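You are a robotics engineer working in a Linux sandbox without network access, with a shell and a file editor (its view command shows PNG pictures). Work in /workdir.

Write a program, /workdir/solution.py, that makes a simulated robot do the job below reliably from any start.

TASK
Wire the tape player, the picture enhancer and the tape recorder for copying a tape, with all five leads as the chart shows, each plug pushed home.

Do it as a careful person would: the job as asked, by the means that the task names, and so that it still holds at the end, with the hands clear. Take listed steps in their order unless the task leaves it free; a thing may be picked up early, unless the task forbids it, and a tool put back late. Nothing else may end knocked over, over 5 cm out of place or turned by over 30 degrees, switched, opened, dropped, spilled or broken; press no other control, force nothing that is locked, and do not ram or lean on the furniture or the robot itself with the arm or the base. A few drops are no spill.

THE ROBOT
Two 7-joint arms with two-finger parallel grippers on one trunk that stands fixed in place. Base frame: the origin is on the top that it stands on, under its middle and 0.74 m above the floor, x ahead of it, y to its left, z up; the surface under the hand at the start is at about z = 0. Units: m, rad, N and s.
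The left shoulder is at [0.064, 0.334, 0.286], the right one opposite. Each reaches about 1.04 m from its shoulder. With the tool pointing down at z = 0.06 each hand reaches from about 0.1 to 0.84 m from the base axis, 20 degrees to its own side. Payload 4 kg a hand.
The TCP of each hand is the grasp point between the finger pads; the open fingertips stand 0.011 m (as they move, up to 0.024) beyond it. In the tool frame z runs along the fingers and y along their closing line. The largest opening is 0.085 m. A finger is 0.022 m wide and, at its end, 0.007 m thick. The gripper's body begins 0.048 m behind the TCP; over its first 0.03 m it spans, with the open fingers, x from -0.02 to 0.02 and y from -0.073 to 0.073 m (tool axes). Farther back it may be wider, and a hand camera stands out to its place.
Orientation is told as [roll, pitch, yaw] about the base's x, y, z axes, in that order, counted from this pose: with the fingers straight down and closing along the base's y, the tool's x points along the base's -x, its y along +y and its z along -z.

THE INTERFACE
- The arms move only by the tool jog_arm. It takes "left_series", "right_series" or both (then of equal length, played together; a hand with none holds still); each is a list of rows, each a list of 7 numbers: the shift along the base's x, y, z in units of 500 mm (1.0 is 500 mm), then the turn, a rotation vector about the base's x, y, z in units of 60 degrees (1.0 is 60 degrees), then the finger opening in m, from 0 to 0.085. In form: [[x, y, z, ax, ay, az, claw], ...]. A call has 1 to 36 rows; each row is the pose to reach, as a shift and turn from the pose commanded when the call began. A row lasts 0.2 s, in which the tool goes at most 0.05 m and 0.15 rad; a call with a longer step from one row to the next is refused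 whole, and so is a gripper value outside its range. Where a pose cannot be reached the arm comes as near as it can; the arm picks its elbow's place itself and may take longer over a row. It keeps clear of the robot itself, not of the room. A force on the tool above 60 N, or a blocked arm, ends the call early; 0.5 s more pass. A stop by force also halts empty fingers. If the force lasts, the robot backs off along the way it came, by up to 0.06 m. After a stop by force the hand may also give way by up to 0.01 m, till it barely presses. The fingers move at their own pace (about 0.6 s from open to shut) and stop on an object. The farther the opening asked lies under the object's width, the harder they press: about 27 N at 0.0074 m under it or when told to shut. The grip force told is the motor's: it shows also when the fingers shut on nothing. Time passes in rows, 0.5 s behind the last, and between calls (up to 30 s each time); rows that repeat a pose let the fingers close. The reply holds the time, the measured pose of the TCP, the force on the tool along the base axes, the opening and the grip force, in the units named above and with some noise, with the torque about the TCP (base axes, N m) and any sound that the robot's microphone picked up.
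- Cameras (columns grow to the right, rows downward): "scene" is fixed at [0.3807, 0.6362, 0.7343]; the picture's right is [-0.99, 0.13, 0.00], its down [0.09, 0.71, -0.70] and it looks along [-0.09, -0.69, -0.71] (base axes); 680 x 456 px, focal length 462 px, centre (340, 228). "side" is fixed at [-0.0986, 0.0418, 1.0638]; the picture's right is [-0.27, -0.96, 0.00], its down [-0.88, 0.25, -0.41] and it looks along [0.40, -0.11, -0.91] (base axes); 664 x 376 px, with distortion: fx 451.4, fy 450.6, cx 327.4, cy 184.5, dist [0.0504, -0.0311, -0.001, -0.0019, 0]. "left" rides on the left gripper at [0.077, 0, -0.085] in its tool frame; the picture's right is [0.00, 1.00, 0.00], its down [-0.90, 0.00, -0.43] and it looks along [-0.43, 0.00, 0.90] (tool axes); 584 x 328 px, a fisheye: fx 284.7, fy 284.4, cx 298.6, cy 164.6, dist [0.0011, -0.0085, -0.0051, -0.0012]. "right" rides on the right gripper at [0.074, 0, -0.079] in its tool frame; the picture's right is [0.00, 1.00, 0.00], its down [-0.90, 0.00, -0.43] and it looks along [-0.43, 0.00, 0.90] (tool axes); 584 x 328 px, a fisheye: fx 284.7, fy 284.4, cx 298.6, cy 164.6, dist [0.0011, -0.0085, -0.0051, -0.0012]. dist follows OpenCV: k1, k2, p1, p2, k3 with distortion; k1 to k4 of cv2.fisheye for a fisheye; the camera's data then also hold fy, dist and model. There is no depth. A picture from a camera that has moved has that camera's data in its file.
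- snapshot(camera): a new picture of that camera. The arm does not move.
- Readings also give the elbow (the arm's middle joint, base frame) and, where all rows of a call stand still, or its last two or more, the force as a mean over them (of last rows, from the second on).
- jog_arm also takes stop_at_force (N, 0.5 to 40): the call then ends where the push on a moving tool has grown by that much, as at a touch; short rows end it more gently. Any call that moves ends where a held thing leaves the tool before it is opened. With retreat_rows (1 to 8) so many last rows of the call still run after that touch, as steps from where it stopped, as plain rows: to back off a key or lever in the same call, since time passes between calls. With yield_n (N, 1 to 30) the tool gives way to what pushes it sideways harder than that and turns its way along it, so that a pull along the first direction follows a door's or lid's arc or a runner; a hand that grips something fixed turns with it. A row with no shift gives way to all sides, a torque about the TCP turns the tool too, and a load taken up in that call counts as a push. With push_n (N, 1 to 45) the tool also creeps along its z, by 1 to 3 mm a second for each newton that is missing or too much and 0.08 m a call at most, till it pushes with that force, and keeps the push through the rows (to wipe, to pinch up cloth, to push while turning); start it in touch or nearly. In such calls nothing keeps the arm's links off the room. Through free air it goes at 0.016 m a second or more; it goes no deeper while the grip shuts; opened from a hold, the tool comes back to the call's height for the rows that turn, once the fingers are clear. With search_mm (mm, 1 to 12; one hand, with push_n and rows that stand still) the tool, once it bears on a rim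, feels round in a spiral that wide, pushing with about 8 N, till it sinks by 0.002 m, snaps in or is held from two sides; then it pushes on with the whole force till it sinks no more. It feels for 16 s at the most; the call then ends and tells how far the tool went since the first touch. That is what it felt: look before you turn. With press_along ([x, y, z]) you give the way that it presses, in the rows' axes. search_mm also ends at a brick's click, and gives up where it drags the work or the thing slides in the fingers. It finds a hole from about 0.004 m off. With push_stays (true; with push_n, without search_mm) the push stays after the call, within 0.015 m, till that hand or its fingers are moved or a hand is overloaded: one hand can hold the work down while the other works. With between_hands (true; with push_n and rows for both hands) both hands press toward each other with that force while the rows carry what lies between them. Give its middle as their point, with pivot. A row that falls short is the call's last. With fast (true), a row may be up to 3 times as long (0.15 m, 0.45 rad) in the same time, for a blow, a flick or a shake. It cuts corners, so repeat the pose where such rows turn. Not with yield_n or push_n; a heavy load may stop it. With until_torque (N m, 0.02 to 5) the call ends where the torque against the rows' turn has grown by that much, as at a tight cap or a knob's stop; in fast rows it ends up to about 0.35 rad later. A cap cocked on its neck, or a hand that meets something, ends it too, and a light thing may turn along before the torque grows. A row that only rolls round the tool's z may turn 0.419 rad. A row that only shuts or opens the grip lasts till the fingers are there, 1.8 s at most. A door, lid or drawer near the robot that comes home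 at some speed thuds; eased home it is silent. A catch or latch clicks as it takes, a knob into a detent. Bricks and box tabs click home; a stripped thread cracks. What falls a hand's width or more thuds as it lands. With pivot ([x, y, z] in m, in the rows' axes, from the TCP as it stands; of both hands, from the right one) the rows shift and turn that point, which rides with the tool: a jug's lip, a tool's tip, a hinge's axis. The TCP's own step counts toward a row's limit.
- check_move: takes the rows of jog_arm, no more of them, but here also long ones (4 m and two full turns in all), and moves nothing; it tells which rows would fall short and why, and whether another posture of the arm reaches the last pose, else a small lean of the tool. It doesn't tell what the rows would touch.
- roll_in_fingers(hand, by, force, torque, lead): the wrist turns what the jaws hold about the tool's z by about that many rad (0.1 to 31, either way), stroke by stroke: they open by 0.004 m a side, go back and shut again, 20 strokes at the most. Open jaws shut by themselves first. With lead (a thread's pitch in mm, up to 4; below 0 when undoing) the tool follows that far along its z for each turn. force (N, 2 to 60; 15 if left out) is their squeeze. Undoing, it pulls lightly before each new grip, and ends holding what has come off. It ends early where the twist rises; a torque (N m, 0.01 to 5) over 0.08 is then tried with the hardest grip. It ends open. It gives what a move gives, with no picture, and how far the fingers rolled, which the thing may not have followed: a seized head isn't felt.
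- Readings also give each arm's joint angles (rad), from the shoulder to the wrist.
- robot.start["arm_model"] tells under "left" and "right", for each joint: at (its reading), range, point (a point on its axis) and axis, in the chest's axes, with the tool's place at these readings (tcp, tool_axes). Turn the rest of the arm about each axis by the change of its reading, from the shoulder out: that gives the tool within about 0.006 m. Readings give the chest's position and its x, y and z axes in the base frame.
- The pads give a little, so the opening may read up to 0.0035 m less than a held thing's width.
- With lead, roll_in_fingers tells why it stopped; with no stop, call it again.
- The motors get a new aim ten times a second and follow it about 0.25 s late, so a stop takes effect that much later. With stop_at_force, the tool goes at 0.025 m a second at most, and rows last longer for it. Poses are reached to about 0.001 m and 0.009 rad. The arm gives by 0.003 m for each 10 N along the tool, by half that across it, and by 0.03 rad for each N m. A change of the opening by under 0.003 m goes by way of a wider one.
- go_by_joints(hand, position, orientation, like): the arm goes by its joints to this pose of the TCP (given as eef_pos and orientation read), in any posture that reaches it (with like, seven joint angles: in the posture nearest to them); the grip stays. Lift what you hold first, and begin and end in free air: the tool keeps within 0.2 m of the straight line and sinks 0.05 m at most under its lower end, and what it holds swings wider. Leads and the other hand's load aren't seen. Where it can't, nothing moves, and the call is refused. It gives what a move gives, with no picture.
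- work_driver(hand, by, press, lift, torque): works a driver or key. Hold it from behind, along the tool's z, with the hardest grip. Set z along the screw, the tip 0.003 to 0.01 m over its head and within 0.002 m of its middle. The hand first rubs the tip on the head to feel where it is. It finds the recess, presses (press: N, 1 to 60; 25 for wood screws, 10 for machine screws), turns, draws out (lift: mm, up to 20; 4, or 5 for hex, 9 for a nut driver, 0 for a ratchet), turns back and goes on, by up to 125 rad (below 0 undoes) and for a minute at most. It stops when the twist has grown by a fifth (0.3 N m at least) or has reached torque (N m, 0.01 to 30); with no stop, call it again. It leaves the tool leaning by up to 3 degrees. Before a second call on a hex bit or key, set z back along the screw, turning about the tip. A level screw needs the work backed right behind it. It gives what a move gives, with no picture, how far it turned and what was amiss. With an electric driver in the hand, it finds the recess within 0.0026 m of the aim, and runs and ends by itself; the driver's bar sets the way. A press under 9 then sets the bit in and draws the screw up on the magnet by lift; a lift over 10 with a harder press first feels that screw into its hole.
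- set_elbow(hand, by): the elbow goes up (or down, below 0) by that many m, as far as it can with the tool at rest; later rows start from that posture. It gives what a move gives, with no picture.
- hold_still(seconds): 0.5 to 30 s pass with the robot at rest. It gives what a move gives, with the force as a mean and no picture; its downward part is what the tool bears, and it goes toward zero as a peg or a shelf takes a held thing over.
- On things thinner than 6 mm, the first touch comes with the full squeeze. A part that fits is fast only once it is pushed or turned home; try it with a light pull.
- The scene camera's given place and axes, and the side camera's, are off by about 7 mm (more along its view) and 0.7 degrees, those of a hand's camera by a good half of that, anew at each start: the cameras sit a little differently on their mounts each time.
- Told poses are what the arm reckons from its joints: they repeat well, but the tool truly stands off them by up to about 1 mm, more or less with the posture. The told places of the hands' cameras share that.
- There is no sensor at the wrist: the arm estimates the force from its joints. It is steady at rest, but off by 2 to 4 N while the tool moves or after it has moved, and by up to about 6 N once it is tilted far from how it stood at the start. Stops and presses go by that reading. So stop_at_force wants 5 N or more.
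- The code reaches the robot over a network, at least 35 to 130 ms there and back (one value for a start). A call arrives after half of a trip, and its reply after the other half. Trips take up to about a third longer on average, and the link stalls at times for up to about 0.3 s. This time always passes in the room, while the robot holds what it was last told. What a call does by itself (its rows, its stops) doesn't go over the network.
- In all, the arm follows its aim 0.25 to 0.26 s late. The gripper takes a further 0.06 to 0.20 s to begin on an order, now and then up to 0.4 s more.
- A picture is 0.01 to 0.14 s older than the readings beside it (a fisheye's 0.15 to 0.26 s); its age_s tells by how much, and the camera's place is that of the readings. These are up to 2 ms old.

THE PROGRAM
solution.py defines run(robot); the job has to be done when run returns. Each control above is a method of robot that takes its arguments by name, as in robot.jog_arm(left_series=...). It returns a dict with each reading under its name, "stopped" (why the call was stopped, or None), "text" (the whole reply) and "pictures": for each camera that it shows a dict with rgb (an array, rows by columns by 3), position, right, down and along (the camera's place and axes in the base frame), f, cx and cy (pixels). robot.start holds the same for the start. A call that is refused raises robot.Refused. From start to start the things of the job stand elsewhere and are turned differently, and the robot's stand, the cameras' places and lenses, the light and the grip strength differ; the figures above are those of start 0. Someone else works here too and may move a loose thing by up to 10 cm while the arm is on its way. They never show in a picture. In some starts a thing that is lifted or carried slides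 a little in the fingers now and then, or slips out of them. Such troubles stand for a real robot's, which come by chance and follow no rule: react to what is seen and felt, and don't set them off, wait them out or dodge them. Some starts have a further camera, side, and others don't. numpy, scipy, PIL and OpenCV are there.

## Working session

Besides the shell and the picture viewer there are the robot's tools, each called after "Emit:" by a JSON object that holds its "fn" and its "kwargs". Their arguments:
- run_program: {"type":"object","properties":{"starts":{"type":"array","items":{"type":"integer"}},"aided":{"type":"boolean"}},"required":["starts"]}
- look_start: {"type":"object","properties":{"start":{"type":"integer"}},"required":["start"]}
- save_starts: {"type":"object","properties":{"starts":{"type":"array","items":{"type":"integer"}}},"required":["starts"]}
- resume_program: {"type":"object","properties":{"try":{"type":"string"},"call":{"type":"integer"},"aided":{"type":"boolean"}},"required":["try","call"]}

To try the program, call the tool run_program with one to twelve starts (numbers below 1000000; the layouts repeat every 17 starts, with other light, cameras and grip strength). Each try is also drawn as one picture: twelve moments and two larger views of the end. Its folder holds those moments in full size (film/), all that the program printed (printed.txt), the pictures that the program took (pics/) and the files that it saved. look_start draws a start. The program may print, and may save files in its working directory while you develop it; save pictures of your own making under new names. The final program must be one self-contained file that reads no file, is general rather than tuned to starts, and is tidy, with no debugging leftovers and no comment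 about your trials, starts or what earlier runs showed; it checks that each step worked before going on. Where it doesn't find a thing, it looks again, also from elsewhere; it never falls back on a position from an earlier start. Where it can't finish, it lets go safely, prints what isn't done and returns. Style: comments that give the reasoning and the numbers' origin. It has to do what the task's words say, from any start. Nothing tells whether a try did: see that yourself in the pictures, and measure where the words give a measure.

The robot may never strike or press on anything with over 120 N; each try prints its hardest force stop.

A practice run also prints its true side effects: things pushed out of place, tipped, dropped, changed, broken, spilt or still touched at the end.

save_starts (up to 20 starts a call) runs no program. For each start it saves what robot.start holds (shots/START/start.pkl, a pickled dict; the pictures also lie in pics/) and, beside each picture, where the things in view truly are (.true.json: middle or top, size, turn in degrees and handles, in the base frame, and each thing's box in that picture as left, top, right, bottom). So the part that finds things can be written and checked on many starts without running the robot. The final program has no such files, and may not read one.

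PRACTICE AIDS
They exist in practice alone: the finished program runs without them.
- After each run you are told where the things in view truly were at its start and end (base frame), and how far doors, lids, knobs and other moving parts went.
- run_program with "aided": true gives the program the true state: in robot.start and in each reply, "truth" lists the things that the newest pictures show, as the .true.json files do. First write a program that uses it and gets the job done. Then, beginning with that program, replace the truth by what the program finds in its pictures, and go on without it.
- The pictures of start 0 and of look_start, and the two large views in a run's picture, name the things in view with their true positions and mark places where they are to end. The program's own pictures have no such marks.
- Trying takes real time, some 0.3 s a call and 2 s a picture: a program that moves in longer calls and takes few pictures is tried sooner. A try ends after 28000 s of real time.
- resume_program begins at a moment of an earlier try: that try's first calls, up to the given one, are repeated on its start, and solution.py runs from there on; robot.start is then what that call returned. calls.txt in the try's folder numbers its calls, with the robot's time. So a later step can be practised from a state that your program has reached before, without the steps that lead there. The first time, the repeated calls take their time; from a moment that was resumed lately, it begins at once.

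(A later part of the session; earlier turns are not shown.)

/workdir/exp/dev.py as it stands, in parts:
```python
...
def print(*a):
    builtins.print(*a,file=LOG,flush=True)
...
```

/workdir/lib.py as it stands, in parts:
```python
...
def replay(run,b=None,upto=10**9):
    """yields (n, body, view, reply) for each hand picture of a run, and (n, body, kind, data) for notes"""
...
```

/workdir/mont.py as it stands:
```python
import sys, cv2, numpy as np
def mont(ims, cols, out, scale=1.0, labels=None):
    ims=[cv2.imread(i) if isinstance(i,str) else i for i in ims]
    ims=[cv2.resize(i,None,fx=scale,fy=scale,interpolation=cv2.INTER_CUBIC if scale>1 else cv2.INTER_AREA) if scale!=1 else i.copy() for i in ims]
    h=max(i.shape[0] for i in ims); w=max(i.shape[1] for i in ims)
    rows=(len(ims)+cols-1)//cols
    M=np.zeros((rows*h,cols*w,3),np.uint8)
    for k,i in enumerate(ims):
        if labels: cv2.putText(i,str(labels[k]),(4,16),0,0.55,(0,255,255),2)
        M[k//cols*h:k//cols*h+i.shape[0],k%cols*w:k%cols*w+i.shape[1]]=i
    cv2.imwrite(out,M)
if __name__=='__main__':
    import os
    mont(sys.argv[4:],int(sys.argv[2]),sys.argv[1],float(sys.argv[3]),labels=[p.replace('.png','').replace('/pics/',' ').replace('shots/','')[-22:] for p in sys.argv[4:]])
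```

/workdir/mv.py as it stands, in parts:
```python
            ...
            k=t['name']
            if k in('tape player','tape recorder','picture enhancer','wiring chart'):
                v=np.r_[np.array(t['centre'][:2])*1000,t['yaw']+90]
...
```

```bash
cd /workdir && cat src/30_view.py src/40_sockets.py
```

```text
# ---------------------------------------------------------------------------------------------
# Pictures
# ---------------------------------------------------------------------------------------------

def sample(image, pixels):
    """The image's values at these (column, row) places, interpolated; 0 outside."""
    flat = np.asarray(pixels, np.float32).reshape(-1, 2)
    width = 1024   # cv2.remap takes no long lists, so they are folded
    grid = np.zeros((len(flat) // width + 1, width, 2), np.float32)
    grid.reshape(-1, 2)[:len(flat)] = flat
    values = cv2.remap(image, grid, None, cv2.INTER_LINEAR).reshape(-1, *image.shape[2:])
    return values[:len(flat)].reshape(np.shape(pixels)[:-1] + image.shape[2:])


def likeness(rgb):
    """How much balanced colours look like each lead: about 1 on it, about 0 on the brown table,
    whose red exceeds its green by as much as its green exceeds its blue."""
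    r, g, b = np.moveaxis(rgb, -1, 0)
    most, least = np.maximum(np.maximum(r, g), b), np.minimum(np.minimum(r, g), b)
    full = 0.55 * (most + 25)   # the 25 keeps the grain of dark parts from counting as colour
    maps = {"yellow": (g - b - np.maximum(0.5 * (r - g), 2 * (g - r))) / full - 0.2,
            "red": (r - g - np.abs(g - b)) / full,
            "green": (g - r - 2 * np.maximum(b - g, 0)) / full + 0.1,
            "blue": (b - np.maximum(r, g)) / full + 0.1,
            "white": np.sqrt(np.maximum(2 * least - most + 25, 0) / 130) - 0.4}
    return {colour: np.maximum(value, 0) for colour, value in maps.items()}


class Camera:
    """What is learnt about a hand's camera: how it really sits on its mount, and what white
    looks like in it (the room's light is warm)."""

    def __init__(self, name):
        self.name = name
        self.correction = np.eye(4)
        self.whites = [np.array([1.06, 1.0, 0.88])]


class View:
    """A picture from a hand's fisheye, with what of the robot (balls) stands in its way."""

    def __init__(self, picture, camera, balls):
        self.camera = camera
        self.white = np.median(camera.whites, 0)
        self.rgb = (picture["rgb"] / self.white).astype(np.float32)
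        self.maps = likeness(cv2.GaussianBlur(self.rgb, (0, 0), 0.6))
        axes = np.c_[picture["right"], picture["down"], picture["along"]]
        self.told = pose(picture["position"], turn(rotvec(axes)))
        self.focal = np.array([picture["f"], picture["fy"]])
        self.centre = np.array([picture["cx"], picture["cy"]])
        self.dist = picture["dist"]
        # Beyond about 1 rad from its axis the lens shows black.
        self.free = np.zeros(self.rgb.shape[:2], np.float32)
        cv2.circle(self.free, self.centre.astype(int).tolist(), int(self.focal[0]), 1, -1)
        self.free[:3] = self.free[-3:] = 0
        for ball in balls:
            offset = inward(self.frame, ball[:3])
            if norm(offset) > 1.2 * ball[3] and offset[2] > 0.25 * norm(offset):
                size = 1.1 * self.focal[0] * np.arcsin(ball[3] / norm(offset))
                cv2.circle(self.free, self.project(ball[:3]).astype(int).tolist(), int(size), 0, -1)

    @property
    def frame(self):
        return self.told @ self.camera.correction

    @property
    def eye(self):
        return self.frame[:3, 3]

    def project(self, points):
        x, y, z = np.moveaxis(inward(self.frame, points), -1, 0)
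        radius = np.sqrt(x * x + y * y) + 1e-12
        angle = np.minimum(np.arctan2(radius, z), 1.4)
        scale = angle * np.polyval([*self.dist[::-1], 1], angle ** 2) / radius
        return np.stack([x * scale, y * scale], -1) * self.focal + self.centre

    def colour_at(self, points):
        return sample(self.rgb, self.project(points))

    def like(self, colour, points):
        return sample(self.maps[colour], self.project(points))

    def shows(self, points):
        return sample(self.free, self.project(points)) > 0.5


# ---------------------------------------------------------------------------------------------
# Sockets and devices
# ---------------------------------------------------------------------------------------------

class Device:
    def __init__(self, name, x, y, yaw):
        self.name = name
        self.size, self.sockets = np.array(DEVICES[name][0]), DEVICES[name][1]
        self.place = np.array([x, y, yaw])
        self.frame = pose([x, y, 0], turn(EZ * yaw))

    def socket(self, label):
        return outward(self.frame, [SOCKET_INSET - self.size[0] / 2, self.sockets[label][1],
                                    self.size[2]])

    def covers(self, points):
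        local = np.abs(inward(self.frame, points))
        return (local[..., 0] < self.size[0] / 2) & (local[..., 1] < self.size[1] / 2)

    def outline(self):
        """Points all round its foot."""
        corners = self.size * [(0.5, 0.5, 0), (0.5, -0.5, 0), (-0.5, -0.5, 0), (-0.5, 0.5, 0)]
        return outward(self.frame, np.linspace(corners, np.roll(corners, 1, 0), 20).reshape(-1, 3))

    def distance(self, points):
        return box_distance(inward(self.frame, points), self.size * [0.5, 0.5, 1])


def ring_colour(rgb):
    like = likeness(rgb)
    return max(("yellow", "red", "blue", "white"), key=lambda c: 0.25 if c == "white" else like[c])


def find_rings(view, height):
    """Bright rings of a socket's size on dark ground at this height: (place, colour)."""
    cell = 0.0015
    x, y = np.mgrid[0.15:0.72:cell, -0.7:0.7:cell]
    plane = np.stack([x, y, np.full_like(x, height)], -1)
    top = view.colour_at(plane)
    radius = np.hypot(*np.mgrid[-11:12, -11:12]) * cell
    ring = ((radius > 0.004) & (radius < RING_RADIUS)).astype(np.float32)
    # Brightness shows the white ring; strength of colour shows the others even under glare.
    shown = 2 * top.max(2) - top.min(2)
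    match = cv2.matchTemplate(shown, cv2.GaussianBlur(ring, (0, 0), 1.0), cv2.TM_CCOEFF_NORMED)
    middle = (radius > 0.0055) & (radius < RING_RADIUS - 0.002)
    peaks = np.argwhere((match > 0.72) & (match == ndimage.maximum_filter(match, 15)))
    colours = [top[i:i + 23, j:j + 23][middle].mean(0) for i, j in peaks]
    return [(plane[i + 11, j + 11], ring_colour(rgb))
            for (i, j), rgb in zip(peaks, colours) if rgb.max() > 35]


def fit_device(name, rings, near=None):
    """The device's place that most rings agree with; None if no two do.
    The order of the colours tells the player from the recorder."""
    model = Device(name, 0, 0, 0)
    sockets = [(model.socket(label), colour) for label, (colour, _) in model.sockets.items()]
    best, best_score = None, 0
    for (a, colour_a), (b, colour_b) in itertools.combinations(sockets, 2):
        for (p, colour_p), (q, colour_q) in itertools.permutations(rings, 2):
            if (colour_p, colour_q) != (colour_a, colour_b) or abs(norm(p - q) - norm(a - b)) > 0.005:
                continue
            yaw = wrap(heading(p - q) - heading(a - b))
            if abs(yaw) > 0.8:   # the fronts face the robot
                continue
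            device = Device(name, *((p + q) / 2 - turn(EZ * yaw) @ (a + b) / 2)[:2], yaw)
            score = sum(np.sqrt(sum(ramp(norm(outward(device.frame, s) - r), 0.016, 0)
                                    for r, seen in rings if seen == colour))
                        for s, colour in sockets)
            if score > best_score and (near is None or norm((device.place - near.place)[:2]) < 0.13):
                best, best_score = device, score
    return best


def ring_size(view, centres):
    """The smaller radius, in pixels, that rings at these places have in the picture."""
    sight = view.eye - centres
    return view.focal[0] * RING_RADIUS * sight[..., 2] / norm(sight) ** 2


def ring_centre(view, guess):
    """The middle of the ring near `guess`, from its outer edge; None if too little of that
    edge shows. A plug or a cable may cover the rest."""
    if ring_size(view, guess) < 3.5:
        return None
    spokes, least = level(np.linspace(0, 2 * np.pi, 64, endpoint=False)), 0.62
    centre = np.array(guess, float)
    for reach in (0.007, 0.003, 0.002):
        radii = RING_RADIUS + np.arange(-reach, reach, 0.0002)
        rgb = view.colour_at(centre + spokes[:, None] * radii[:, None])
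        fall = -ndimage.gaussian_filter1d(rgb.max(2), 2, axis=1, order=1, mode="nearest")
        weight = np.maximum(fall - 0.6 * fall.max(1, keepdims=True), 0) + 1e-9
        weight *= np.abs(np.arange(len(radii)) - fall.argmax(1)[:, None]) < 8
        edge = centre + spokes * (weight @ radii / weight.sum(1))[:, None]
        edge = edge[fall.max(1) > 1.0]
        if len(edge) < least * len(spokes):
            return None
        grid = np.linspace(-reach, reach, 21)
        tries = centre + np.stack(np.meshgrid(grid, grid, [0.0]), -1).reshape(-1, 3)
        votes = ramp(np.abs(norm(edge - tries[:, None]) - RING_RADIUS), 0.0012, 0).sum(1)
        centre, radius = tries[votes.argmax()], RING_RADIUS
        for tolerance in (0.001, 0.0006, 0.0005):
            near = edge[np.abs(norm(edge - centre) - radius) < tolerance]
            rows = np.r_[np.c_[unit(near - centre)[:, :2], np.ones(len(near))], [[0, 0, 2]]]
            step = np.linalg.lstsq(rows, np.r_[norm(near - centre) - RING_RADIUS, 0], rcond=None)[0]
            centre, radius = centre + [*step[:2], 0], RING_RADIUS + step[2]
    return centre if len(near) >= least * len(spokes) else None


def sight_rings(view, device):
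    """The device's rings that show in their own colour within 7 mm of where they should be:
    {label: pixel}. A white one also tells the camera's colour cast."""
    found = {}
    for label, (colour, _) in device.sockets.items():
        centre = ring_centre(view, device.socket(label))
        if centre is None:
            continue
        rgb = np.median(view.colour_at(centre + 0.0085 * level(np.arange(0, 2 * np.pi, 0.3))), 0)
        if ring_colour(rgb) == colour:
            found[label] = view.project(centre)
            if colour == "white" and 100 < rgb.max() < 225:
                view.camera.whites.append(rgb * view.white / rgb[1])
    return found


def seen_empty(view, foot):
    """Whether the socket shows an even ring that is dark inside and all round. Open sockets
    score 0.4 to 0.85; a plug's barrel covers the hole and a part of the ring, and gives 0.3 at most."""
    spokes, slip = level(np.arange(0, 2 * np.pi, np.pi / 12)), np.linspace(-0.0015, 0.0015, 5)
    centres = foot + np.stack(np.meshgrid(slip, slip, [0.0]), -1).reshape(-1, 1, 3)
    hole, ring, outside = (view.colour_at(centres + radius * spokes) for radius in (0.0012, 0.0075, 0.0145))
    colour = np.median(ring, 1)
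    uneven = np.percentile(np.abs(ring - colour[:, None]).max(2), 85, axis=1)
    dark = np.maximum(hole.max(2).mean(1), np.percentile(outside.max(2), 75, axis=1))
    return ring_size(view, foot) > 5 and (colour.max(1) - dark - uneven > 0.35 * colour.max(1)).any()


class Tracker:
    """Keeps the devices' places and the hand cameras' mounts up to date: a Kalman filter over
    the rings in every picture. As the hands turn, an error of a mount turns with them and an
    error of a place does not, which tells the two apart."""

    MOUNT_DOUBT = np.array([0.005] * 3 + [0.007] * 3)     # as the robot's description gives it
    POSTURE_DOUBT = np.array([0.0005] * 3 + [0.002] * 3)  # likewise; anew in each picture
    PLACE_DOUBT = np.array([0.02, 0.02, 0.15])            # of a device that is newly found
    PIXEL_DOUBT = 0.4

    def __init__(self, cameras, devices):
        self.cameras, self.devices = cameras, devices
        names = [*cameras, *devices]
        sizes = [6] * len(cameras) + [3] * len(devices)
        self.slots = dict(zip(names, np.split(np.arange(sum(sizes)), np.cumsum(sizes))))
        self.state = np.concatenate([np.zeros(6 * len(cameras))] + [d.place for d in devices.values()])
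        self.cov = np.diag(np.r_[np.tile(self.MOUNT_DOUBT, len(cameras)),
                                 np.tile(self.PLACE_DOUBT, len(devices))] ** 2)

    def adopt(self, state):
        for name, camera in self.cameras.items():
            error = state[self.slots[name]]
            camera.correction = pose(error[:3], turn(error[3:]))
        for name in self.devices:
            self.devices[name] = Device(name, *state[self.slots[name]])

    def reset(self, device):
        """The device may have moved, and is thought to be at this place."""
        self.state, self.cov = self.afresh(device.name, device.place)
        self.adopt(self.state)

    def afresh(self, name, place):
        state, cov, own = self.state.copy(), self.cov.copy(), self.slots[name]
        state[own], cov[own], cov[:, own] = place, 0, 0
        cov[own, own] = self.PLACE_DOUBT ** 2
        return state, cov

    def sure_of(self, name):
        return (np.sqrt(np.diag(self.cov))[self.slots[name]] < self.PLACE_DOUBT / 4).all()

    def learn(self, view):
        for name in self.devices:
            device = self.devices[name]
            sockets = np.array([device.socket(label) for label in device.sockets])
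            expected = (view.shows(sockets) & (ring_size(view, sockets) > 3.5)).sum()
            found = sight_rings(view, device)
            if expected >= 2 and len(found) <= expected / 2:
                # Someone may have moved it, by 0.1 m at the most.
                moved = fit_device(name, find_rings(view, device.size[2]), near=device)
                anew = sight_rings(view, moved) if moved else {}
                if len(anew) > max(1, len(found)):
                    device, found = moved, anew
            # One ring may be a mistake; two or more that agree on another place are not.
            groups = [list(group) for size in (len(found), len(found) - 1) if size >= min(2, len(found))
                      for group in itertools.combinations(found, size) if group]
            for place, group in itertools.product((None, device.place), groups):
                if (place is None or len(group) > 1) and self.update(view, name, group, found, place):
                    break

    def update(self, view, name, labels, pixels, new_place):
        """Takes the rings in, unless they miss by more than the doubts allow."""
        own = self.slots[name]
        state, cov = (self.state, self.cov.copy()) if new_place is None else self.afresh(name, new_place)
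        cov[own, own] += np.array([0.0001, 0.0001, 0.0007]) ** 2   # cables tug at the devices

        def foreseen(guess):
            self.adopt(guess)
            return view.project([self.devices[name].socket(label) for label in labels]).ravel()

        mount, base = self.slots[view.camera.name], foreseen(state)
        slope = np.zeros((len(base), len(state)))
        for i in (*mount, *own):
            slope[:, i] = (foreseen(state + 1e-5 * np.eye(len(state))[i]) - base) / 1e-5
        miss = np.concatenate([pixels[label] for label in labels]) - base
        posture = slope[:, mount] * self.POSTURE_DOUBT
        weight = np.linalg.inv(slope @ cov @ slope.T + posture @ posture.T
                               + self.PIXEL_DOUBT ** 2 * np.eye(len(miss)))
        fits = miss @ weight @ miss < 2 * len(miss) + 10
        if fits:
            gain = cov @ slope.T @ weight
            self.state, self.cov = state + gain @ miss, cov - gain @ slope @ cov
            self.cov = (self.cov + self.cov.T) / 2
        self.adopt(self.state)
        return fits
```

```bash
cd /workdir && cat src/50_leads.py; cat exp/dev.py; cat mk.sh
```

```text
# ---------------------------------------------------------------------------------------------
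# Plugs and cables
# ---------------------------------------------------------------------------------------------

LEAST_MATCH = 0.3      # a plug in plain view reaches 0.5 to 0.85, rings and print under 0.25
CABLE_STEP = 0.006     # between the points of a traced cable


@dataclass
class Plug:
    colour: str
    centre: np.ndarray    # of the barrel
    axis: np.ndarray      # toward the pin
    match: float = 0.0

    def point(self, behind):
        """The point on the axis that lies so far behind the barrel's face."""
        return self.centre + np.multiply.outer(BARREL_LENGTH / 2 - np.asarray(behind), self.axis)

    @property
    def tail(self):
        return self.point([PLUG_LENGTH - CABLE_STEP, PLUG_LENGTH])

    def towed(self, place, arched=True):
        """Where it ends when the lead's other plug is taken to the place. Standing in a socket,
        that one takes up 0.12 m of the cable in an arch."""
        pull = (place - self.centre) * [1, 1, 0]
        return self.centre + unit(pull) * max(0, norm(pull) - CABLE_LENGTH[self.colour] + 0.12 * arched)


def plug_outline():
    """Points on a plug's outline: how far along the axis and across it each lies, how far a
    round end bulges there when seen head on, and the outward direction (along, across).
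    With them, how each point counts toward one of the outline's five sides."""
    half, radius, points = BARREL_LENGTH / 2, BARREL_RADIUS, []
    for side, sign in enumerate((-1, 1)):
        points += [(a, sign * radius, 0, 0, sign, side) for a in np.linspace(-0.011, 0.011, 7)]
        points += [(-half - a, sign * r, 0, 0, sign, 2 + side)
                   for a, r in ((0.004, 0.0042), (0.007, 0.0038), (0.010, 0.0034))]
        points += [(-half, sign * 0.0058, -0.003, -0.92, sign * 0.4, 2 + side)]
        points += [(half, sign * b, np.sqrt(radius ** 2 - b * b), 0.97, sign * 0.25, 4)
                   for b in (0.003, 0.0038, 0.0046)]
    *points, side = np.array(points).T
    shares = side[:, None] == np.arange(5)
    return points, shares / shares.sum(0)


OUTLINE, OUTLINE_SHARES = plug_outline()


def plug_match(views, colour, centres, axes, reach):
    """How well plugs at these places explain the pictures: the fall of the lead's colour from
    `reach` inside the outline to as far outside. The root makes every side count."""
    along, across, bulge, out_along, out_across = OUTLINE
    total = 0
    for view in views:
        sight = unit(centres - view.eye)
        side = unit(np.cross(axes, sight))
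        ahead, head_on = np.cross(sight, side), np.abs((axes * sight).sum(1, keepdims=True))
        edge = (centres[:, None] + axes[:, None] * along[:, None] + side[:, None] * across[:, None]
                + (ahead * head_on)[:, None] * bulge[:, None])
        out = reach * (ahead[:, None] * out_along[:, None] + side[:, None] * out_across[:, None])
        fall = view.like(colour, edge - out) - view.like(colour, edge + out)
        total = total + np.sqrt(np.maximum(np.minimum(fall, 0.9) @ OUTLINE_SHARES, 0)).mean(1)
    return (total / len(views)) ** 2


def refine_plug(views, plug, lying=False):
    """Fits a plug to the pictures by a narrowing random search; a lying one keeps its height."""
    random, centre, axis = np.random.default_rng(0), plug.centre, plug.axis
    free = np.array([1, 1, 0 if lying else 1])
    for spread in np.geomspace(1, 0.06, 12):
        centres = centre + 0.0025 * spread * random.normal(size=(120, 3)) * free
        axes = unit(axis + 0.18 * spread * random.normal(size=(120, 3)) * free)
        centres[0], axes[0] = centre, axis
        match = plug_match(views, plug.colour, centres, axes, 0.001 + 0.002 * spread)
        best = np.argsort(-match)[:6]
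        centre, axis = centres[best].mean(0), unit(axes[best].mean(0))
    plug = Plug(plug.colour, centre, axis)
    # Rings and print can make up a part of the outline, but do not fill its whole length.
    filled = np.mean([np.percentile(view.like(plug.colour, plug.point(np.linspace(0.002, 0.042, 21))), 25)
                      for view in views])
    plug.match = min(plug_match(views, plug.colour, centre[None], axis[None], 0.0028)[0], 1.2 * filled)
    return plug


def doubt(plug, room):
    """What comes off a free plug's match for where it is. Up on the devices, rings and arching
    cables mimic a plug to a match of 0.4, and print mimics a white one to 0.5."""
    if any(segment_distance(plug.centre, foot, foot + 0.06 * EZ) < 0.018 for foot in map(room.socket, room.seated)):
        return 1.0
    return (plug.centre[2] > 0.035) * (0.22 if plug.colour == "white" else 0.12)


def best_fits(views, guesses, room, lying=False):
    guesses = sorted(guesses, key=lambda guess: doubt(guess, room) - guess.match)[:8]
    plugs = [refine_plug(views, guess, lying) for guess in guesses]
    return [replace(plug, match=plug.match - doubt(plug, room)) for plug in plugs]


def surface(room, low, high, cell, above):
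    """A grid of points just above the table and the devices' tops."""
    x, y = np.mgrid[low[0]:high[0]:cell, low[1]:high[1]:cell]
    points = np.stack([x, y, np.zeros_like(x)], -1)
    points[..., 2] = room.support(points) + above
    return points


def thick_spots(view, colour, room, low, high, count):
    """Places where the lead's colour is thicker than a cable and thinner than a ring."""
    points = surface(room, low, high, 0.0015, BARREL_RADIUS)
    pixels = view.project(points)
    top = sample(view.maps[colour], pixels)
    thin, wide = (cv2.morphologyEx(top, cv2.MORPH_OPEN, cv2.getStructuringElement(cv2.MORPH_ELLIPSE, (n, n)))
                  for n in (5, 15))
    thick = cv2.GaussianBlur((thin - wide) * sample(view.free, pixels), (0, 0), 3.5)
    peaks = (thick > 0.06) & (thick == ndimage.maximum_filter(thick, 11))
    spots = points[peaks][np.argsort(-thick[peaks])]
    spots = spots[~room.hides(view.eye, spots)]
    on_table = spots[:, 2] < 0.02   # the print on the devices must not crowd these out
    return np.r_[spots[on_table][:count], spots[~on_table][:count]]


def spot_plugs(view, colour, room):
    """What may be free plugs in one picture, taken to lie flat."""
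    axes = np.repeat(level(np.arange(0, 2 * np.pi, np.pi / 12)), 3, 0)
    slides = np.tile([-0.005, 0, 0.005], 24)[:, None] * axes
    plugs = []
    for spot in thick_spots(view, colour, room, *room.table, 25):
        match = plug_match([view], colour, spot + slides, axes, 0.003)
        plugs.append(Plug(colour, spot + slides[match.argmax()], axes[match.argmax()], match.max()))
    return [plug for plug in best_fits([view], plugs, room, lying=True) if plug.match > 0.6 * LEAST_MATCH
            and not room.behind_seated_plug(view.eye, plug.centre, colour)]


def locate_plug(views, colour, near, room):
    """The best free plug near a place, in any attitude, from two or more pictures; or None.
    Each thick spot of a picture is followed up its ray to where the others show it too."""
    directions = unit(np.random.default_rng(0).normal(size=(300, 3)))
    blurred = [cv2.GaussianBlur(view.maps[colour], (0, 0), 5) for view in views]
    guesses = []
    for view in views:
        for spot in thick_spots(view, colour, room, near - 0.09, near + 0.09, 4):
            ray = spot + unit(view.eye - spot) * np.arange(-0.08, 0.13, 0.003)[:, None]
            ray = ray[room.work(ray) > 0.003]
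            if not len(ray):
                continue
            agreed = np.prod([sample(image, v.project(ray)) for image, v in zip(blurred, views)], 0)
            centres = ray[agreed.argmax()] + 0.001 * directions
            match = plug_match(views, colour, centres, directions, 0.003)
            best = directions[match.argmax()]
            # Which end is which shows only in a close fit.
            guesses += [Plug(colour, centres[match.argmax()], way * best, match.max()) for way in (1, -1)]
    plugs = [plug for plug in best_fits(views, guesses, room)
             if plug.match > LEAST_MATCH and room.work(plug.centre) > 0.002]
    return max(plugs, key=lambda p: p.match - 2 * norm(p.centre - near), default=None)


def settled(plug, room):
    """The plug as lying flat, if it is within the fit's errors of that."""
    height = room.support(plug.centre) + BARREL_RADIUS
    measured = plug.centre[2] - 0.001   # its underside is in shade, so it seems that much higher
    if abs(plug.axis[2]) < 0.06 and measured < height + 0.003:
        return Plug(plug.colour, np.r_[plug.centre[:2], height], unit(plug.axis * [1, 1, 0]), plug.match)
    # Tilted, it lies no lower than on an edge of its barrel.
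    height += BARREL_LENGTH / 2 * abs(plug.axis[2]) - BARREL_RADIUS * (1 - norm(plug.axis[:2]))
    return Plug(plug.colour, np.r_[plug.centre[:2], max(measured, height)], plug.axis, plug.match)


def trace_cable(views, colour, start, room):
    """Points along a cable from the two points `start` on, up to 0.2 m, as far as it shows: in
    the air to two pictures. Many ways are followed at once, so that one gets past a crossing."""
    random = np.random.default_rng(0)
    ways, merits = start[None], np.zeros((1, 2))
    for _ in range(34):
        ways, merits = (np.repeat(a, 1500 // len(a), 0) for a in (ways, merits))
        before = unit(ways[:, -1] - ways[:, -2])
        points = ways[:, -1] + CABLE_STEP * unit(before + 0.25 * random.normal(size=before.shape))
        floor = room.support(points) + CABLE_RADIUS
        points[:, 2] = np.maximum(points[:, 2], floor)
        shown = np.array([view.shows(points) & ~room.hides(view.eye, points) for view in views])
        like = np.where(shown, [view.like(colour, points) for view in views], 1).min(0)
        trust = np.where(shown.sum(0) >= 2, 1, 0.85 * shown.any(0) * (points[:, 2] == floor))
        bend = norm((points - ways[:, -1]) / CABLE_STEP - before)
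        gain = like * trust - 0.4 - 0.8 * bend ** 2 - 0.5 * points[:, 2]
        order = np.argsort(-(merits[:, -1] + gain))
        _, distinct = np.unique(np.round(points[order] / 0.0015), axis=0, return_index=True)
        best = order[np.sort(distinct)[:50]]
        ways = np.concatenate([ways, points[:, None]], 1)[best]
        merits = np.c_[merits, merits[:, -1] + gain][best]
    return ways[0, 1:max(1, merits[0].argmax()) + 1]


class Ground:
    """What else lies on the table and on the devices round a plug."""

    CELL = 0.0015

    def __init__(self, views, plug, room):
        self.points = surface(room, plug.centre - 0.27, plug.centre + 0.27, self.CELL, CABLE_RADIUS)
        on_table = self.points[..., 2] < 0.01
        taken, known = np.ones_like(on_table), np.zeros_like(on_table)
        for view in views:
            pixels = view.project(self.points)
            shown = (sample(view.free, pixels) > 0.5) & ~room.hides(view.eye, self.points)
            # At a lead's edges its colour and the table's mix into those of other leads.
            apart = cv2.dilate(view.maps[plug.colour], np.ones((5, 5))) < 0.6
            tops = {colour: sample(like * (apart | (like > 0.7)), pixels) for colour, like in view.maps.items()}
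            # Glare is white too, but wider than a plug; so is the print on the devices.
            tops["white"] = on_table * cv2.morphologyEx(tops["white"], cv2.MORPH_TOPHAT, np.ones((13, 13)))
            del tops[plug.colour]
            taken &= (np.maximum.reduce(list(tops.values())) > 0.4) | ~shown
            known |= shown
        sockets = np.any([norm(self.points - room.socket(socket)) < RING_RADIUS + 0.002
                          for pair in CHART.values() for socket in pair], 0)
        rims = on_table != ndimage.minimum_filter(on_table, 3)
        self.free = ndimage.distance_transform_edt(~(taken | sockets | rims)) * self.CELL

        # The other leads as balls: what is wide is as high. One that lies across the plug
        # slopes down from its top.
        leads = taken & known & ~sockets
        radii = np.clip(ndimage.distance_transform_edt(leads)[leads] * self.CELL - 0.0005, 0.0015, BARREL_RADIUS)
        centres = self.points[leads] + np.outer(np.maximum(radii - CABLE_RADIUS, 0), EZ)
        across = centres[segment_distance(centres[:, :2], *plug.point([0.002, 0.03])[:, :2]) < 0.003]
        if len(across) > 2:
            centres[:, 2] += np.maximum(0.013 - 0.3 * cKDTree(across).query(centres)[0], 0)
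        self.leads = np.r_[np.c_[centres, radii], [[0, 0, -1, 0]]]
        self.tree = cKDTree(self.leads[:, :3])

    def distance(self, points):
        """Distance from the other leads."""
        distance, index = self.tree.query(points)
        return distance - self.leads[index, 3]

    def freedom(self, points):
        """How far round each point the surface is flat, empty and seen to be so."""
        cells = (points[..., :2] - self.points[0, 0, :2]) / self.CELL
        return sample(self.free.astype(np.float32), cells[..., ::-1])


# ======================= development harness (not part of the program) =======================
import pickle, time, traceback, builtins
np.set_printoptions(precision=4,suppress=True,linewidth=170)
LOG=None; SPY=None
def print(*a):
    builtins.print(*a,file=LOG,flush=True)
class Spy:
    def __init__(s,robot):
        s.r=robot; s.Refused=robot.Refused; s.start=dict(robot.start); s.n=0; s.last=s.start; s.f=open('log.pkl','wb'); s.verbose=False; s.tag=''; s.truth=[]; s.t0=time.time()
        pickle.dump(('start',0,{},s.start),s.f)
    def note(s,kind,**kw): pickle.dump(('note',s.n,kind,kw),s.f); s.f.flush()
    def __getattr__(s,name):
        def call(**kw):
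            if time.time()-s.t0>LIMIT: raise TimeoutError()
            try: r=getattr(s.r,name)(**kw)
            except s.Refused: print(' REFUSED',name,{k:np.round(v,3) if isinstance(v,list) else v for k,v in kw.items()} if name!='jog_arm' else '',s.last['left_joint angles'],s.last['right_joint angles']); raise
            s.n+=1
            if name=='snapshot':
                r['tag']=s.tag; s.truth=r.get('truth',[]); r['seated']=dict(s.job.room.seated) if s.job.room else {}
            elif name!='check_move':
                s.last=r
                h=kw.get('hand') or ('left' if 'left_series' in kw else 'right')
                extra=[l for l in r['text'].split('\n') if not any(k in l for k in ('chest','allow a turn','time:','left_','right_','so far'))]
                extra=[re.sub(r'stopped in row (\d+) .*the force on the tool changed by as much as was asked.*',r'TOUCH r\1',l) for l in extra]
                print('   ' if extra else '      ','#%d %.1f'%(s.n,r['time']),s.tag,name[:3],h,r[h+'_eef_pos'],'F',r.get(h+'_mean force',r[h+'_wrist_force']),'gap',r[h+'_finger_gap'],*extra)
            pickle.dump((name,s.n,kw,r if name=='snapshot' else {k:v for k,v in r.items() if k!='pictures'}),s.f); s.f.flush()
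            return r
        return call
def desc(c): return 'none' if c is None else '%s roll %d lean %d skew %d rev %d st %.3f side %d to %s cost %.2f'%(c.hand,round(np.degrees(c.grasp.kind[1])),round(np.degrees(c.grasp.kind[2])),round(np.degrees(c.grasp.kind[3])),c.grasp.kind[4],c.grasp.station,round(np.degrees(heading(c.end[:3,2]+c.end[:3,0]))),c.end[:3,3].round(3),c.cost)
def hook(cls,name,before=None,after=None):
    old=getattr(cls,name)
    def new(self,*a,**k):
        tag=SPY.tag; SPY.tag=name
        try:
            if before: before(self,*a,**k)
            r=old(self,*a,**k)
            if after: after(self,r,*a,**k)
            return r
        finally: SPY.tag=tag
    setattr(cls,name,new)
def found(job,r,socket):
    p=r[0]; T=[t for t in SPY.truth if t['name']==p.colour+' plug']; t=min(T,key=lambda t:norm(t['centre']-p.centre),default=None)
    print(' PLUG #%d'%SPY.n,p.centre,'head %d tilt %d match %.2f'%(np.degrees(heading(p.axis)),np.degrees(np.arcsin(p.axis[2])),p.match),*(['err',((p.centre-t['centre'])*1000).round(1),'yaw',t['yaw'],'tilt',t.get('tilt')] if t else []))
    SPY.note('plug',socket=socket,plug=vars(p),seated=dict(job.room.seated),tries=job.tries[socket])
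for n in ('survey','close_views','review','get_ready','take','push_home','lay_back'): hook(Job,n)
hook(Job,'close_views',lambda j,g:(print('  guess #%d'%SPY.n,g.colour,g.centre,'head %d match %.2f'%(np.degrees(heading(g.axis)),g.match)),SPY.note('guess',plug=dict(vars(g)))))
hook(Job,'find_plug',None,found)
hook(Job,'advance',lambda j,s:print('== #%d t%.0f'%(SPY.n,SPY.last['time']),LEAD_OF[s],s,j.tries[s]))
hook(Job,'carry_out',lambda j,c,p,s=None:print(' SEAT' if s else ' SHIFT',desc(c)))
hook(Job,'review',lambda j:print(' REVIEW #%d'%SPY.n,min(j.unsure)[0]),lambda j,r:print('  seated',len(j.room.seated),'snaps',j.body.snaps,'pops',j.body.pops))
hook(Job,'unpin',lambda j,s:print(' UNPIN #%d'%SPY.n,s))
hook(Job,'move_device',lambda j,d,g:print(' HEAVE #%d'%SPY.n,d.name,d.place,g.place),lambda j,r,d,g:print('  now',j.room.devices[d.name].place))
hook(Job,'follow_cable',lambda j,s:print(' FOLLOW #%d'%SPY.n,s),lambda j,r,s:(print('  cable',len(r.cable),r.cable[0]),SPY.note('cable',cable=r.cable,socket=s,seated=dict(j.room.seated))))
hook(Job,'press',lambda j,s:print(' PRESS #%d'%SPY.n,s))
hook(Job,'work',lambda j:setattr(SPY,'job',j))
real_run=run
def run(robot):
    global LOG,SPY
    LOG=open('log.txt','w'); SPY=Spy(robot)
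    try: real_run(SPY)
    except Exception: print(traceback.format_exc()); builtins.print(traceback.format_exc()[-200:])
    builtins.print('seated',len(SPY.job.room.seated),'tries',list(SPY.job.tries.values()),'wall %.0f'%(time.time()-SPY.t0))
#!/bin/bash
# mk.sh [exp files]: concatenates the sources (and development extras) into solution.py
cd /workdir; cat src/*.py "$@" > solution.py; python3 -m py_compile solution.py; date
```

```bash
cd /workdir && export OMP_NUM_THREADS=1 OPENBLAS_NUM_THREADS=1; python3 sm.py 33 30 | cut -c1-260; cat rp.py lib.py show.py ed.py; cat exp/e7.py; cat exp/r2.py
```

```text
START 30
  #167 white r1 (399 -367 11) h-87 t-12 SHIFT l r30 l25 k0 st19>(331 -415 8) s-90 c1.0 !fingers, 0.0 mm apart
  #183 white r2 (405 -369 6) h-90 t0 !no way to take white plug wh
  #200 white r3 (405 -369 6) h-90 t0 !no way to take white plug wh
  #206 white r4 (405 -369 6) h-91 t0 !no way to take white plug wh
  #212 white r5 (405 -369 6) h-91 t0 !no way to take white plug wh
  #218 white r6 (405 -369 6) h-91 t0 !no way to take white plug wh
  #247 white r7 (406 -366 7) h-91 t3 !no way to take white plug wh
  #254 white r8 (406 -367 7) h-92 t4 !no way to take white plug wh
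  #262 white r9 (405 -367 8) h-92 t5 !no way to take white plug wh
  #270 white r10 (405 -367 8) h-92 t4 !no way to take white plug wh
  #278 white r11 (406 -367 8) h-92 t4 !no way to take white plug wh
  #313 white r12 (405 -369 6) h-90 t0 !no way to take white plug wh
  #375 white r13 SHIFT l r30 l25 k0 st50>(316 106 100) s-142 c1.7 FOLLOW
  #403 white r14 (404 -243 6) h-89 t0 !no way to take white plug wh
from lib import *
def at(run,n0):
    """the planner as it stood at the plug note n0"""
    V=[]
    for n,b,v,r in replay(run,upto=n0):
        if isinstance(v,View): V=V[-1:]+[v]
        elif v=='plug' and n==n0:
            p=Plug(**r['plug']); b.room.seated=r['seated']
            return b,Planner(b,p,trace_cable(V,p.colour,p.tail,b.room),Ground(V,p,b.room),0),r['socket'],V
def parts(b,hand,q,other):
    c,r=b.shape(hand,q); L,C=len(Arm.LINKS),Arm.COLUMN; rv,_=b.shape(OTHER[hand],other[None])
    bt=norm(c[:,C:,None]-rv[0])-r[C:,None]-r; own=norm(c[:,L-2:,None]-c[:,None,:C+2])-r[L-2:,None]-r[:C+2]
    for d in (bt,own): d[:,-len(HAND_HULL):,:3]+=.03
    return dict(furn=(b.room.furniture(c[:,C:])-r[C:]).min()-.018,work=(b.room.work(c[:,C:L])-r[C:L]).min()-.008,other=bt.min()-.025,own=own.min()-.02,slack=.2*(b.arms[hand].slack(q).min()-.1),head=b.headroom(b.arms[hand].forward(q)[2]).min())
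def fmt(d): return {k:round(float(v),3) for k,v in d.items()}
def reading(run,n0): return [r for name,n,kw,r in load(run) if n==n0 and name not in('note','snapshot')][0]
import glob,pickle,time,sys,json
for f in sorted(glob.glob('/workdir/src/*.py')): exec(compile(open(f).read(),f,'exec'))
np.set_printoptions(precision=4,suppress=True,linewidth=170)
from mont import mont
def start(s): return pickle.load(open(f'/workdir/shots/{s}/start.pkl','rb'))
def load(run):
    d=sorted(glob.glob('/workdir/runs/%03d_*'%run))[0] if isinstance(run,int) else '/workdir/runs/%03d_start%s'%(int(run.split('.')[0]),run.split('.')[1])
    out=[]
    with open(d+'/log.pkl','rb') as f:
        while True:
            try: out.append(pickle.load(f))
            except Exception: break
    return out
def snaps(run): return {n:(kw['camera'],r['pictures'][kw['camera']],r) for name,n,kw,r in load(run) if name=='snapshot'}
def bgr(p): return np.ascontiguousarray((p['rgb'] if isinstance(p,dict) else p)[...,::-1]).astype(np.uint8)
def truth(n):
    T={}
    for f in glob.glob(f'/workdir/shots/{n}/pics/*.true.json'):
        for t in json.load(open(f))['things']: T[(t['name'],tuple(t['centre']))]=t
    return list(T.values())
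class Fake:
    def __init__(s,n): s.start=start(n)
def body(S):
    f=Fake.__new__(Fake); f.start=S; b=Body(f)
    dev={n:fit_device(n,[r for v in b.first_views for r in find_rings(v,DEVICES[n][0][2])]) for n in DEVICES}
    b.room=Room(dev,[a.points[0]*[1,1,0] for a in b.arms.values()]); b.tracker=Tracker(b.cameras,dev)
    for v in b.first_views: b.tracker.learn(v)
    return b
def replay(run,b=None,upto=10**9):
    """yields (n, body, view, reply) for each hand picture of a run, and (n, body, kind, data) for notes"""
    L=load(run); b=b or body(L[0][3])
    for name,n,kw,r in L[1:]:
        if n>upto: break
        if name=='snapshot':
            h=kw['camera']
            if h in HANDS:
                b.room.seated=dict(r.get('seated',{}))
                v=View(r['pictures'][h],b.cameras[h],b.in_view(h)); v.n=n; v.truth=r.get('truth',[]); v.tag=r.get('tag'); b.tracker.learn(v); yield n,b,v,r
        elif name=='note': yield n,b,kw,r
        elif name!='check_move': b.reading=r
def crop(im,v,p,z,w=110,h=None):
    c=(v.project(p)+.5)*z-.5; return cv2.getRectSubPix(im,(int(w*z),int((h or w)*z)),(float(c[0]),float(c[1])))
def draw(im,v,p,col=(255,255,0),z=1):
    s=unit(np.cross(p.axis,p.centre-v.eye)); prof=[(-0.01,0),(0,0),(0,.0065),(.026,.0065),(.026,.0046),(.038,.0032)]
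    P=[p.point(a)+s*r for a,r in prof]+[p.point(a)-s*r for a,r in prof[::-1]]
    cv2.polylines(im,[(((v.project(np.array(P))+.5)*z-.5)*16).astype(np.int32)],True,col,1,cv2.LINE_AA,4)
def pic(v,z=1): return cv2.resize(bgr(np.clip(v.rgb,0,255)),None,fx=z,fy=z,interpolation=cv2.INTER_CUBIC)
from lib import *
# show.py run cols scale n1 n2 ... (or a-b ranges)
S=snaps(sys.argv[1]); ns=[]
for a in sys.argv[4:]:
    if '-' in a: lo,hi=map(int,a.split('-')); ns+=[n for n in S if lo<=n<=hi]
    else: ns.append(int(a))
mont([bgr(S[n][1]) for n in ns],int(sys.argv[2]),'tmp/a.png',float(sys.argv[3]),labels=['%d %s %s'%(n,S[n][0],S[n][2]['tag']) for n in ns])
import re
def sub(f,a,b,n=1):
    f=f if '/' in f else __import__('glob').glob('/workdir/src/'+f+'*')[0]
    s=open(f).read(); assert s.count(a)>=1,('missing',a[:70]); assert n!=1 or s.count(a)==1,('many',a[:70]); open(f,'w').write(s.replace(a,b))
def between(f,a,b,new):
    """replaces from a up to (not including) b"""
    f=f if '/' in f else __import__('glob').glob('/workdir/src/'+f+'*')[0]
    s=open(f).read(); i=s.index(a); j=len(s) if b is None else s.index(b,i+1); open(f,'w').write(s[:i]+new+s[j:])

def dev(end):
    for c in ('right','left','scene'):
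        T=SPY.snapshot(camera=c)['truth']; o=[(t['name'][5:8],t['centre'],t['yaw'],t['foot_top_z']) for t in T if t['name'].endswith(end)]
        if o: return o
    return []
def advance(self,s):
    print('P end',*dev('player'),*dev('recorder')); raise TimeoutError()
Job.advance=advance
hook(Body,'squeeze',None,lambda b,r,g,s:print('  H',*[b.reading[h+k] for h in HANDS for k in ('_eef_pos','_wrist_force')]))
import numpy as np
np.set_printoptions(precision=1,suppress=True,linewidth=170)
def run(robot):
    H=('left','right'); P0={h:np.array(robot.start[h+'_eef_pos']) for h in H}
    def sq(sh,sp,S):
        r=robot.jog_arm(**{h+'_series':[np.r_[s/0.5,0,0,a/np.radians(60),0].tolist() for s,a in zip(sh[h],sp)] for h in H},between_hands=True,push_n=S)
        d=np.array(r['left_eef_pos'])-r['right_eef_pos']; a=np.arctan2(-d[0],d[1]); R=np.array([[np.cos(a),np.sin(a),0],[-np.sin(a),np.cos(a),0],[0,0,1]])
        print(*[x for h in H for x in (1000*(r[h+'_eef_pos']-P0[h]),R@r[h+'_wrist_force'])],r['stopped'],tr()); return r
    def tr():
        for c in ('scene','right','left'):
            T=robot.snapshot(camera=c)['truth']; o=[(t['centre'],t.get('yaw'),t.get('foot_top_z')[1]) for t in T if t['name'] in('tape recorder',)]
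            if o: return o
    S=26
    r=sq(dict.fromkeys(H,np.zeros((6,3))),np.zeros(6),S)
    d={'left':np.array([0.0003,-0.0358,0]),'right':np.array([0.068,-0.024,0])}
    u=np.arange(1,5)/4
    up={h:np.array([0,0,0.025+0.0007*np.clip(r[h+'_wrist_force'][2]+10,5,25)]) for h in H}
    for k in range(3): sq({h:np.outer(u,up[h]/3) for h in H},0*u,S)
    for k in range(4): sq({h:np.outer(u,d[h]/4) for h in H},u*0.061,S)
```

```bash
cd /workdir && export OMP_NUM_THREADS=1 OPENBLAS_NUM_THREADS=1; python3 show.py 33.30 3 1.0 1-14 167-200
```

```text
(no output)
```

View /workdir/tmp/a.png

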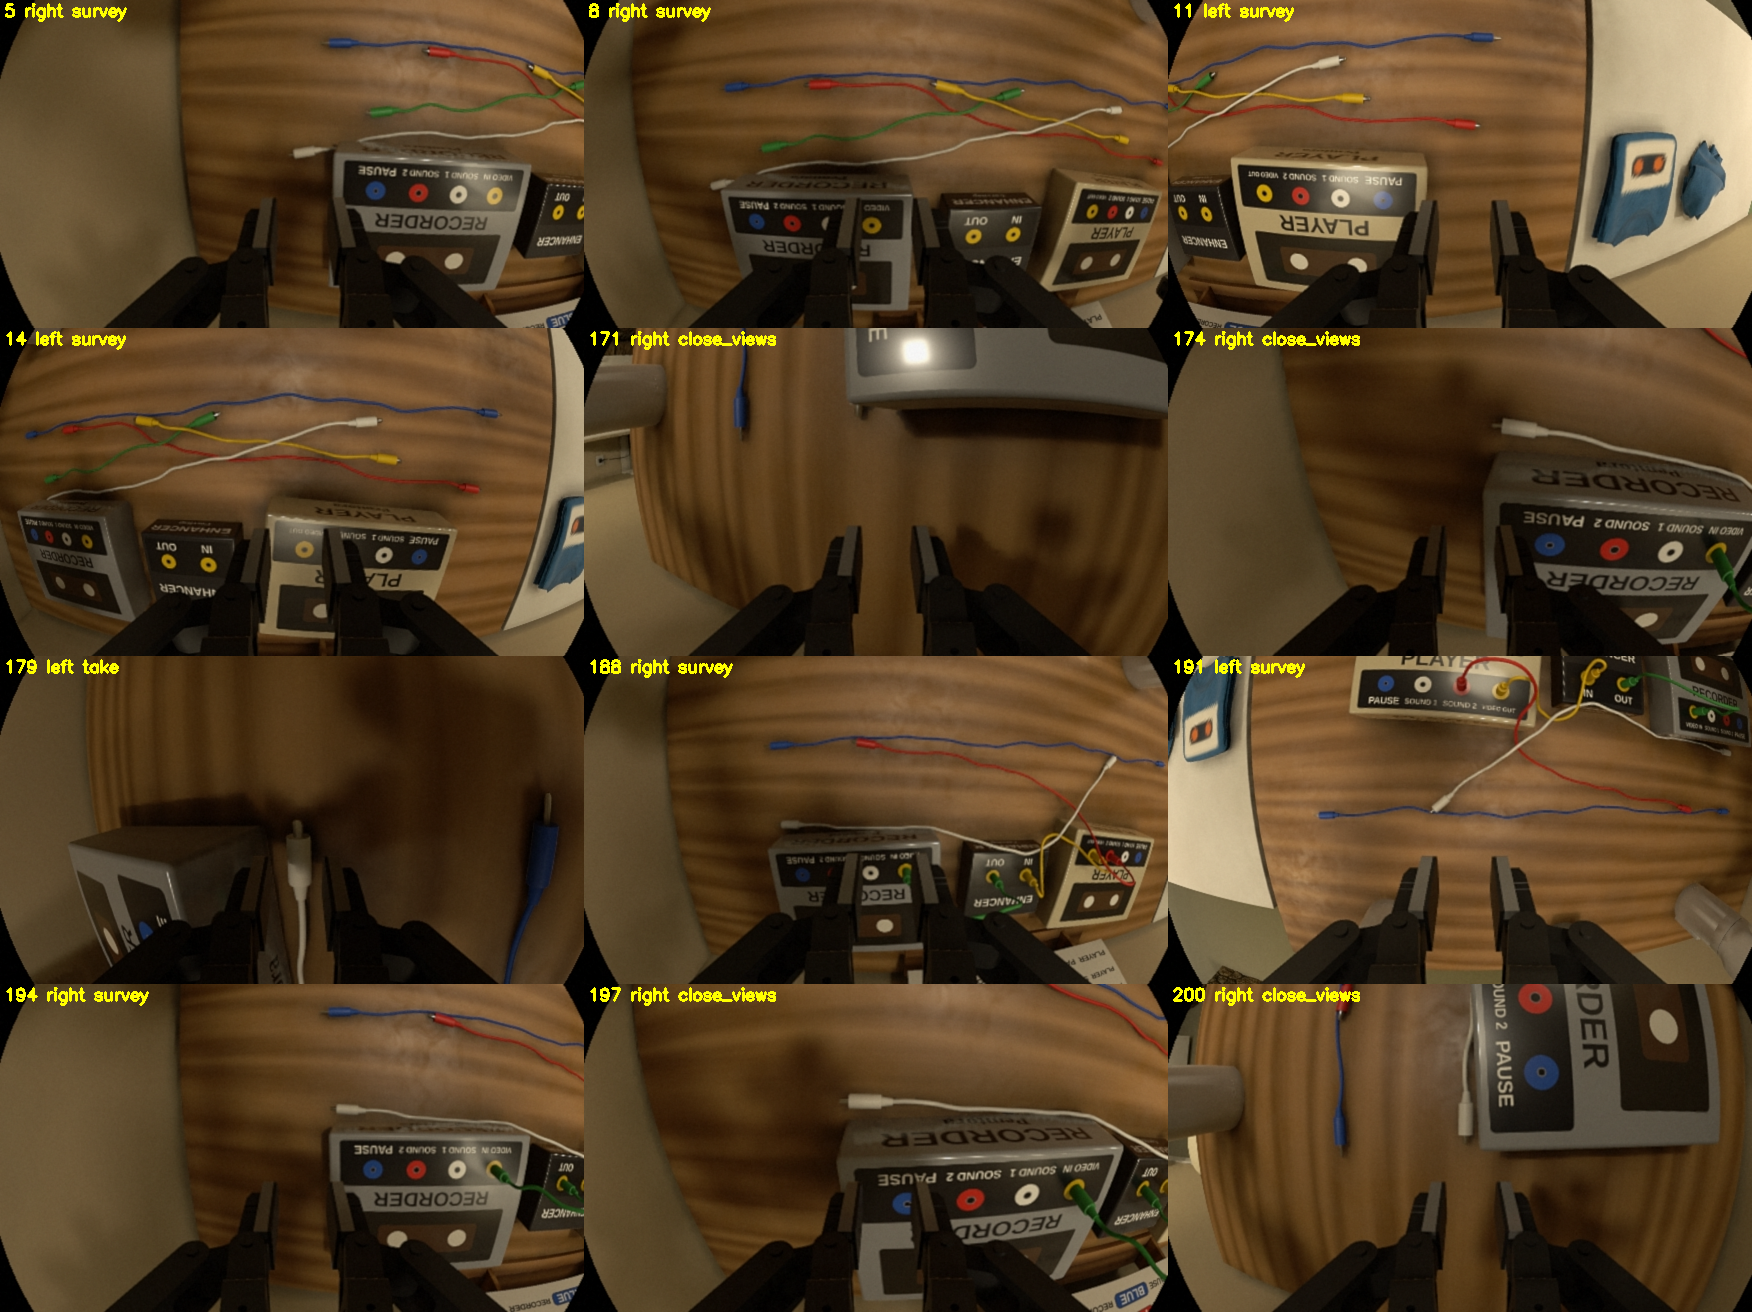

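```bash
cd /workdir && export OMP_NUM_THREADS=1 OPENBLAS_NUM_THREADS=1; cat > t9.py <<'E'
from lib import *
NM={'enhancer':'picture enhancer','player':'tape player','recorder':'tape recorder'}
for run in sys.argv[2:]:
    print(run); last=None
    for n,b,v,r in replay(run):
        if isinstance(v,View):
            d=b.room.devices[sys.argv[1]]
            T=[t for t in v.truth if t['name']==NM[sys.argv[1]]]
            if T:
                s='est %d %d %d  true %d %d %d'%(*np.round(d.place[:2]*1000),round(np.degrees(d.place[2])),*np.round(np.array(T[0]['centre'][:2])*1000),T[0]['yaw'])
                k=np.array([float(x) for x in s.split() if x[0] not in 'et'])
                if last is None or np.abs(k-last).max()>1.5: print('  ',n,v.tag,s); last=k
E
python3 t9.py enhancer 33.16 33.50 & python3 t9.py enhancer 33.30 33.33 > tmp/o2; wait; cat tmp/o2; python3 mv.py 33.16
```

```text
33.16
   42 move_device est 476 -18 -2  true 473 -17 -92
   181 follow_cable est 477 -18 -2  true 474 -16 -94
   246 close_views est 477 -17 -2  true 456 -44 -66
   268 close_views est 459 -43 23  true 456 -44 -66
33.50
   42 move_device est 477 -18 -2  true 473 -17 -92
   177 close_views est 476 -17 -2  true 474 -16 -94
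   251 close_views est 473 -21 2  true 470 -21 -88
   270 close_views est 473 -21 2  true 456 -43 -66
   366 review est 458 -42 24  true 456 -44 -66
33.30
   78 close_views est 495 -16 -1  true 493 -16 -91
   406 survey est 496 -15 -1  true 452 5 -78
   421 review est 456 7 12  true 452 5 -78
33.33
   42 move_device est 476 -19 -2  true 473 -18 -92
   181 close_views est 476 -18 -2  true 474 -16 -94
   228 survey est 481 -13 -9  true 479 -12 -99
33.16 | pla #23-59 [512 224   1]>[542 238  -9] | yellow y0.01 #0-85 +6 | yellow y0.01 #85-93 +1 | green y-0.04 #0-127 +3 | green y-0.04 #161-166 +1 | enh #235-246 [474 -16  -4]>[456 -44  24]
```

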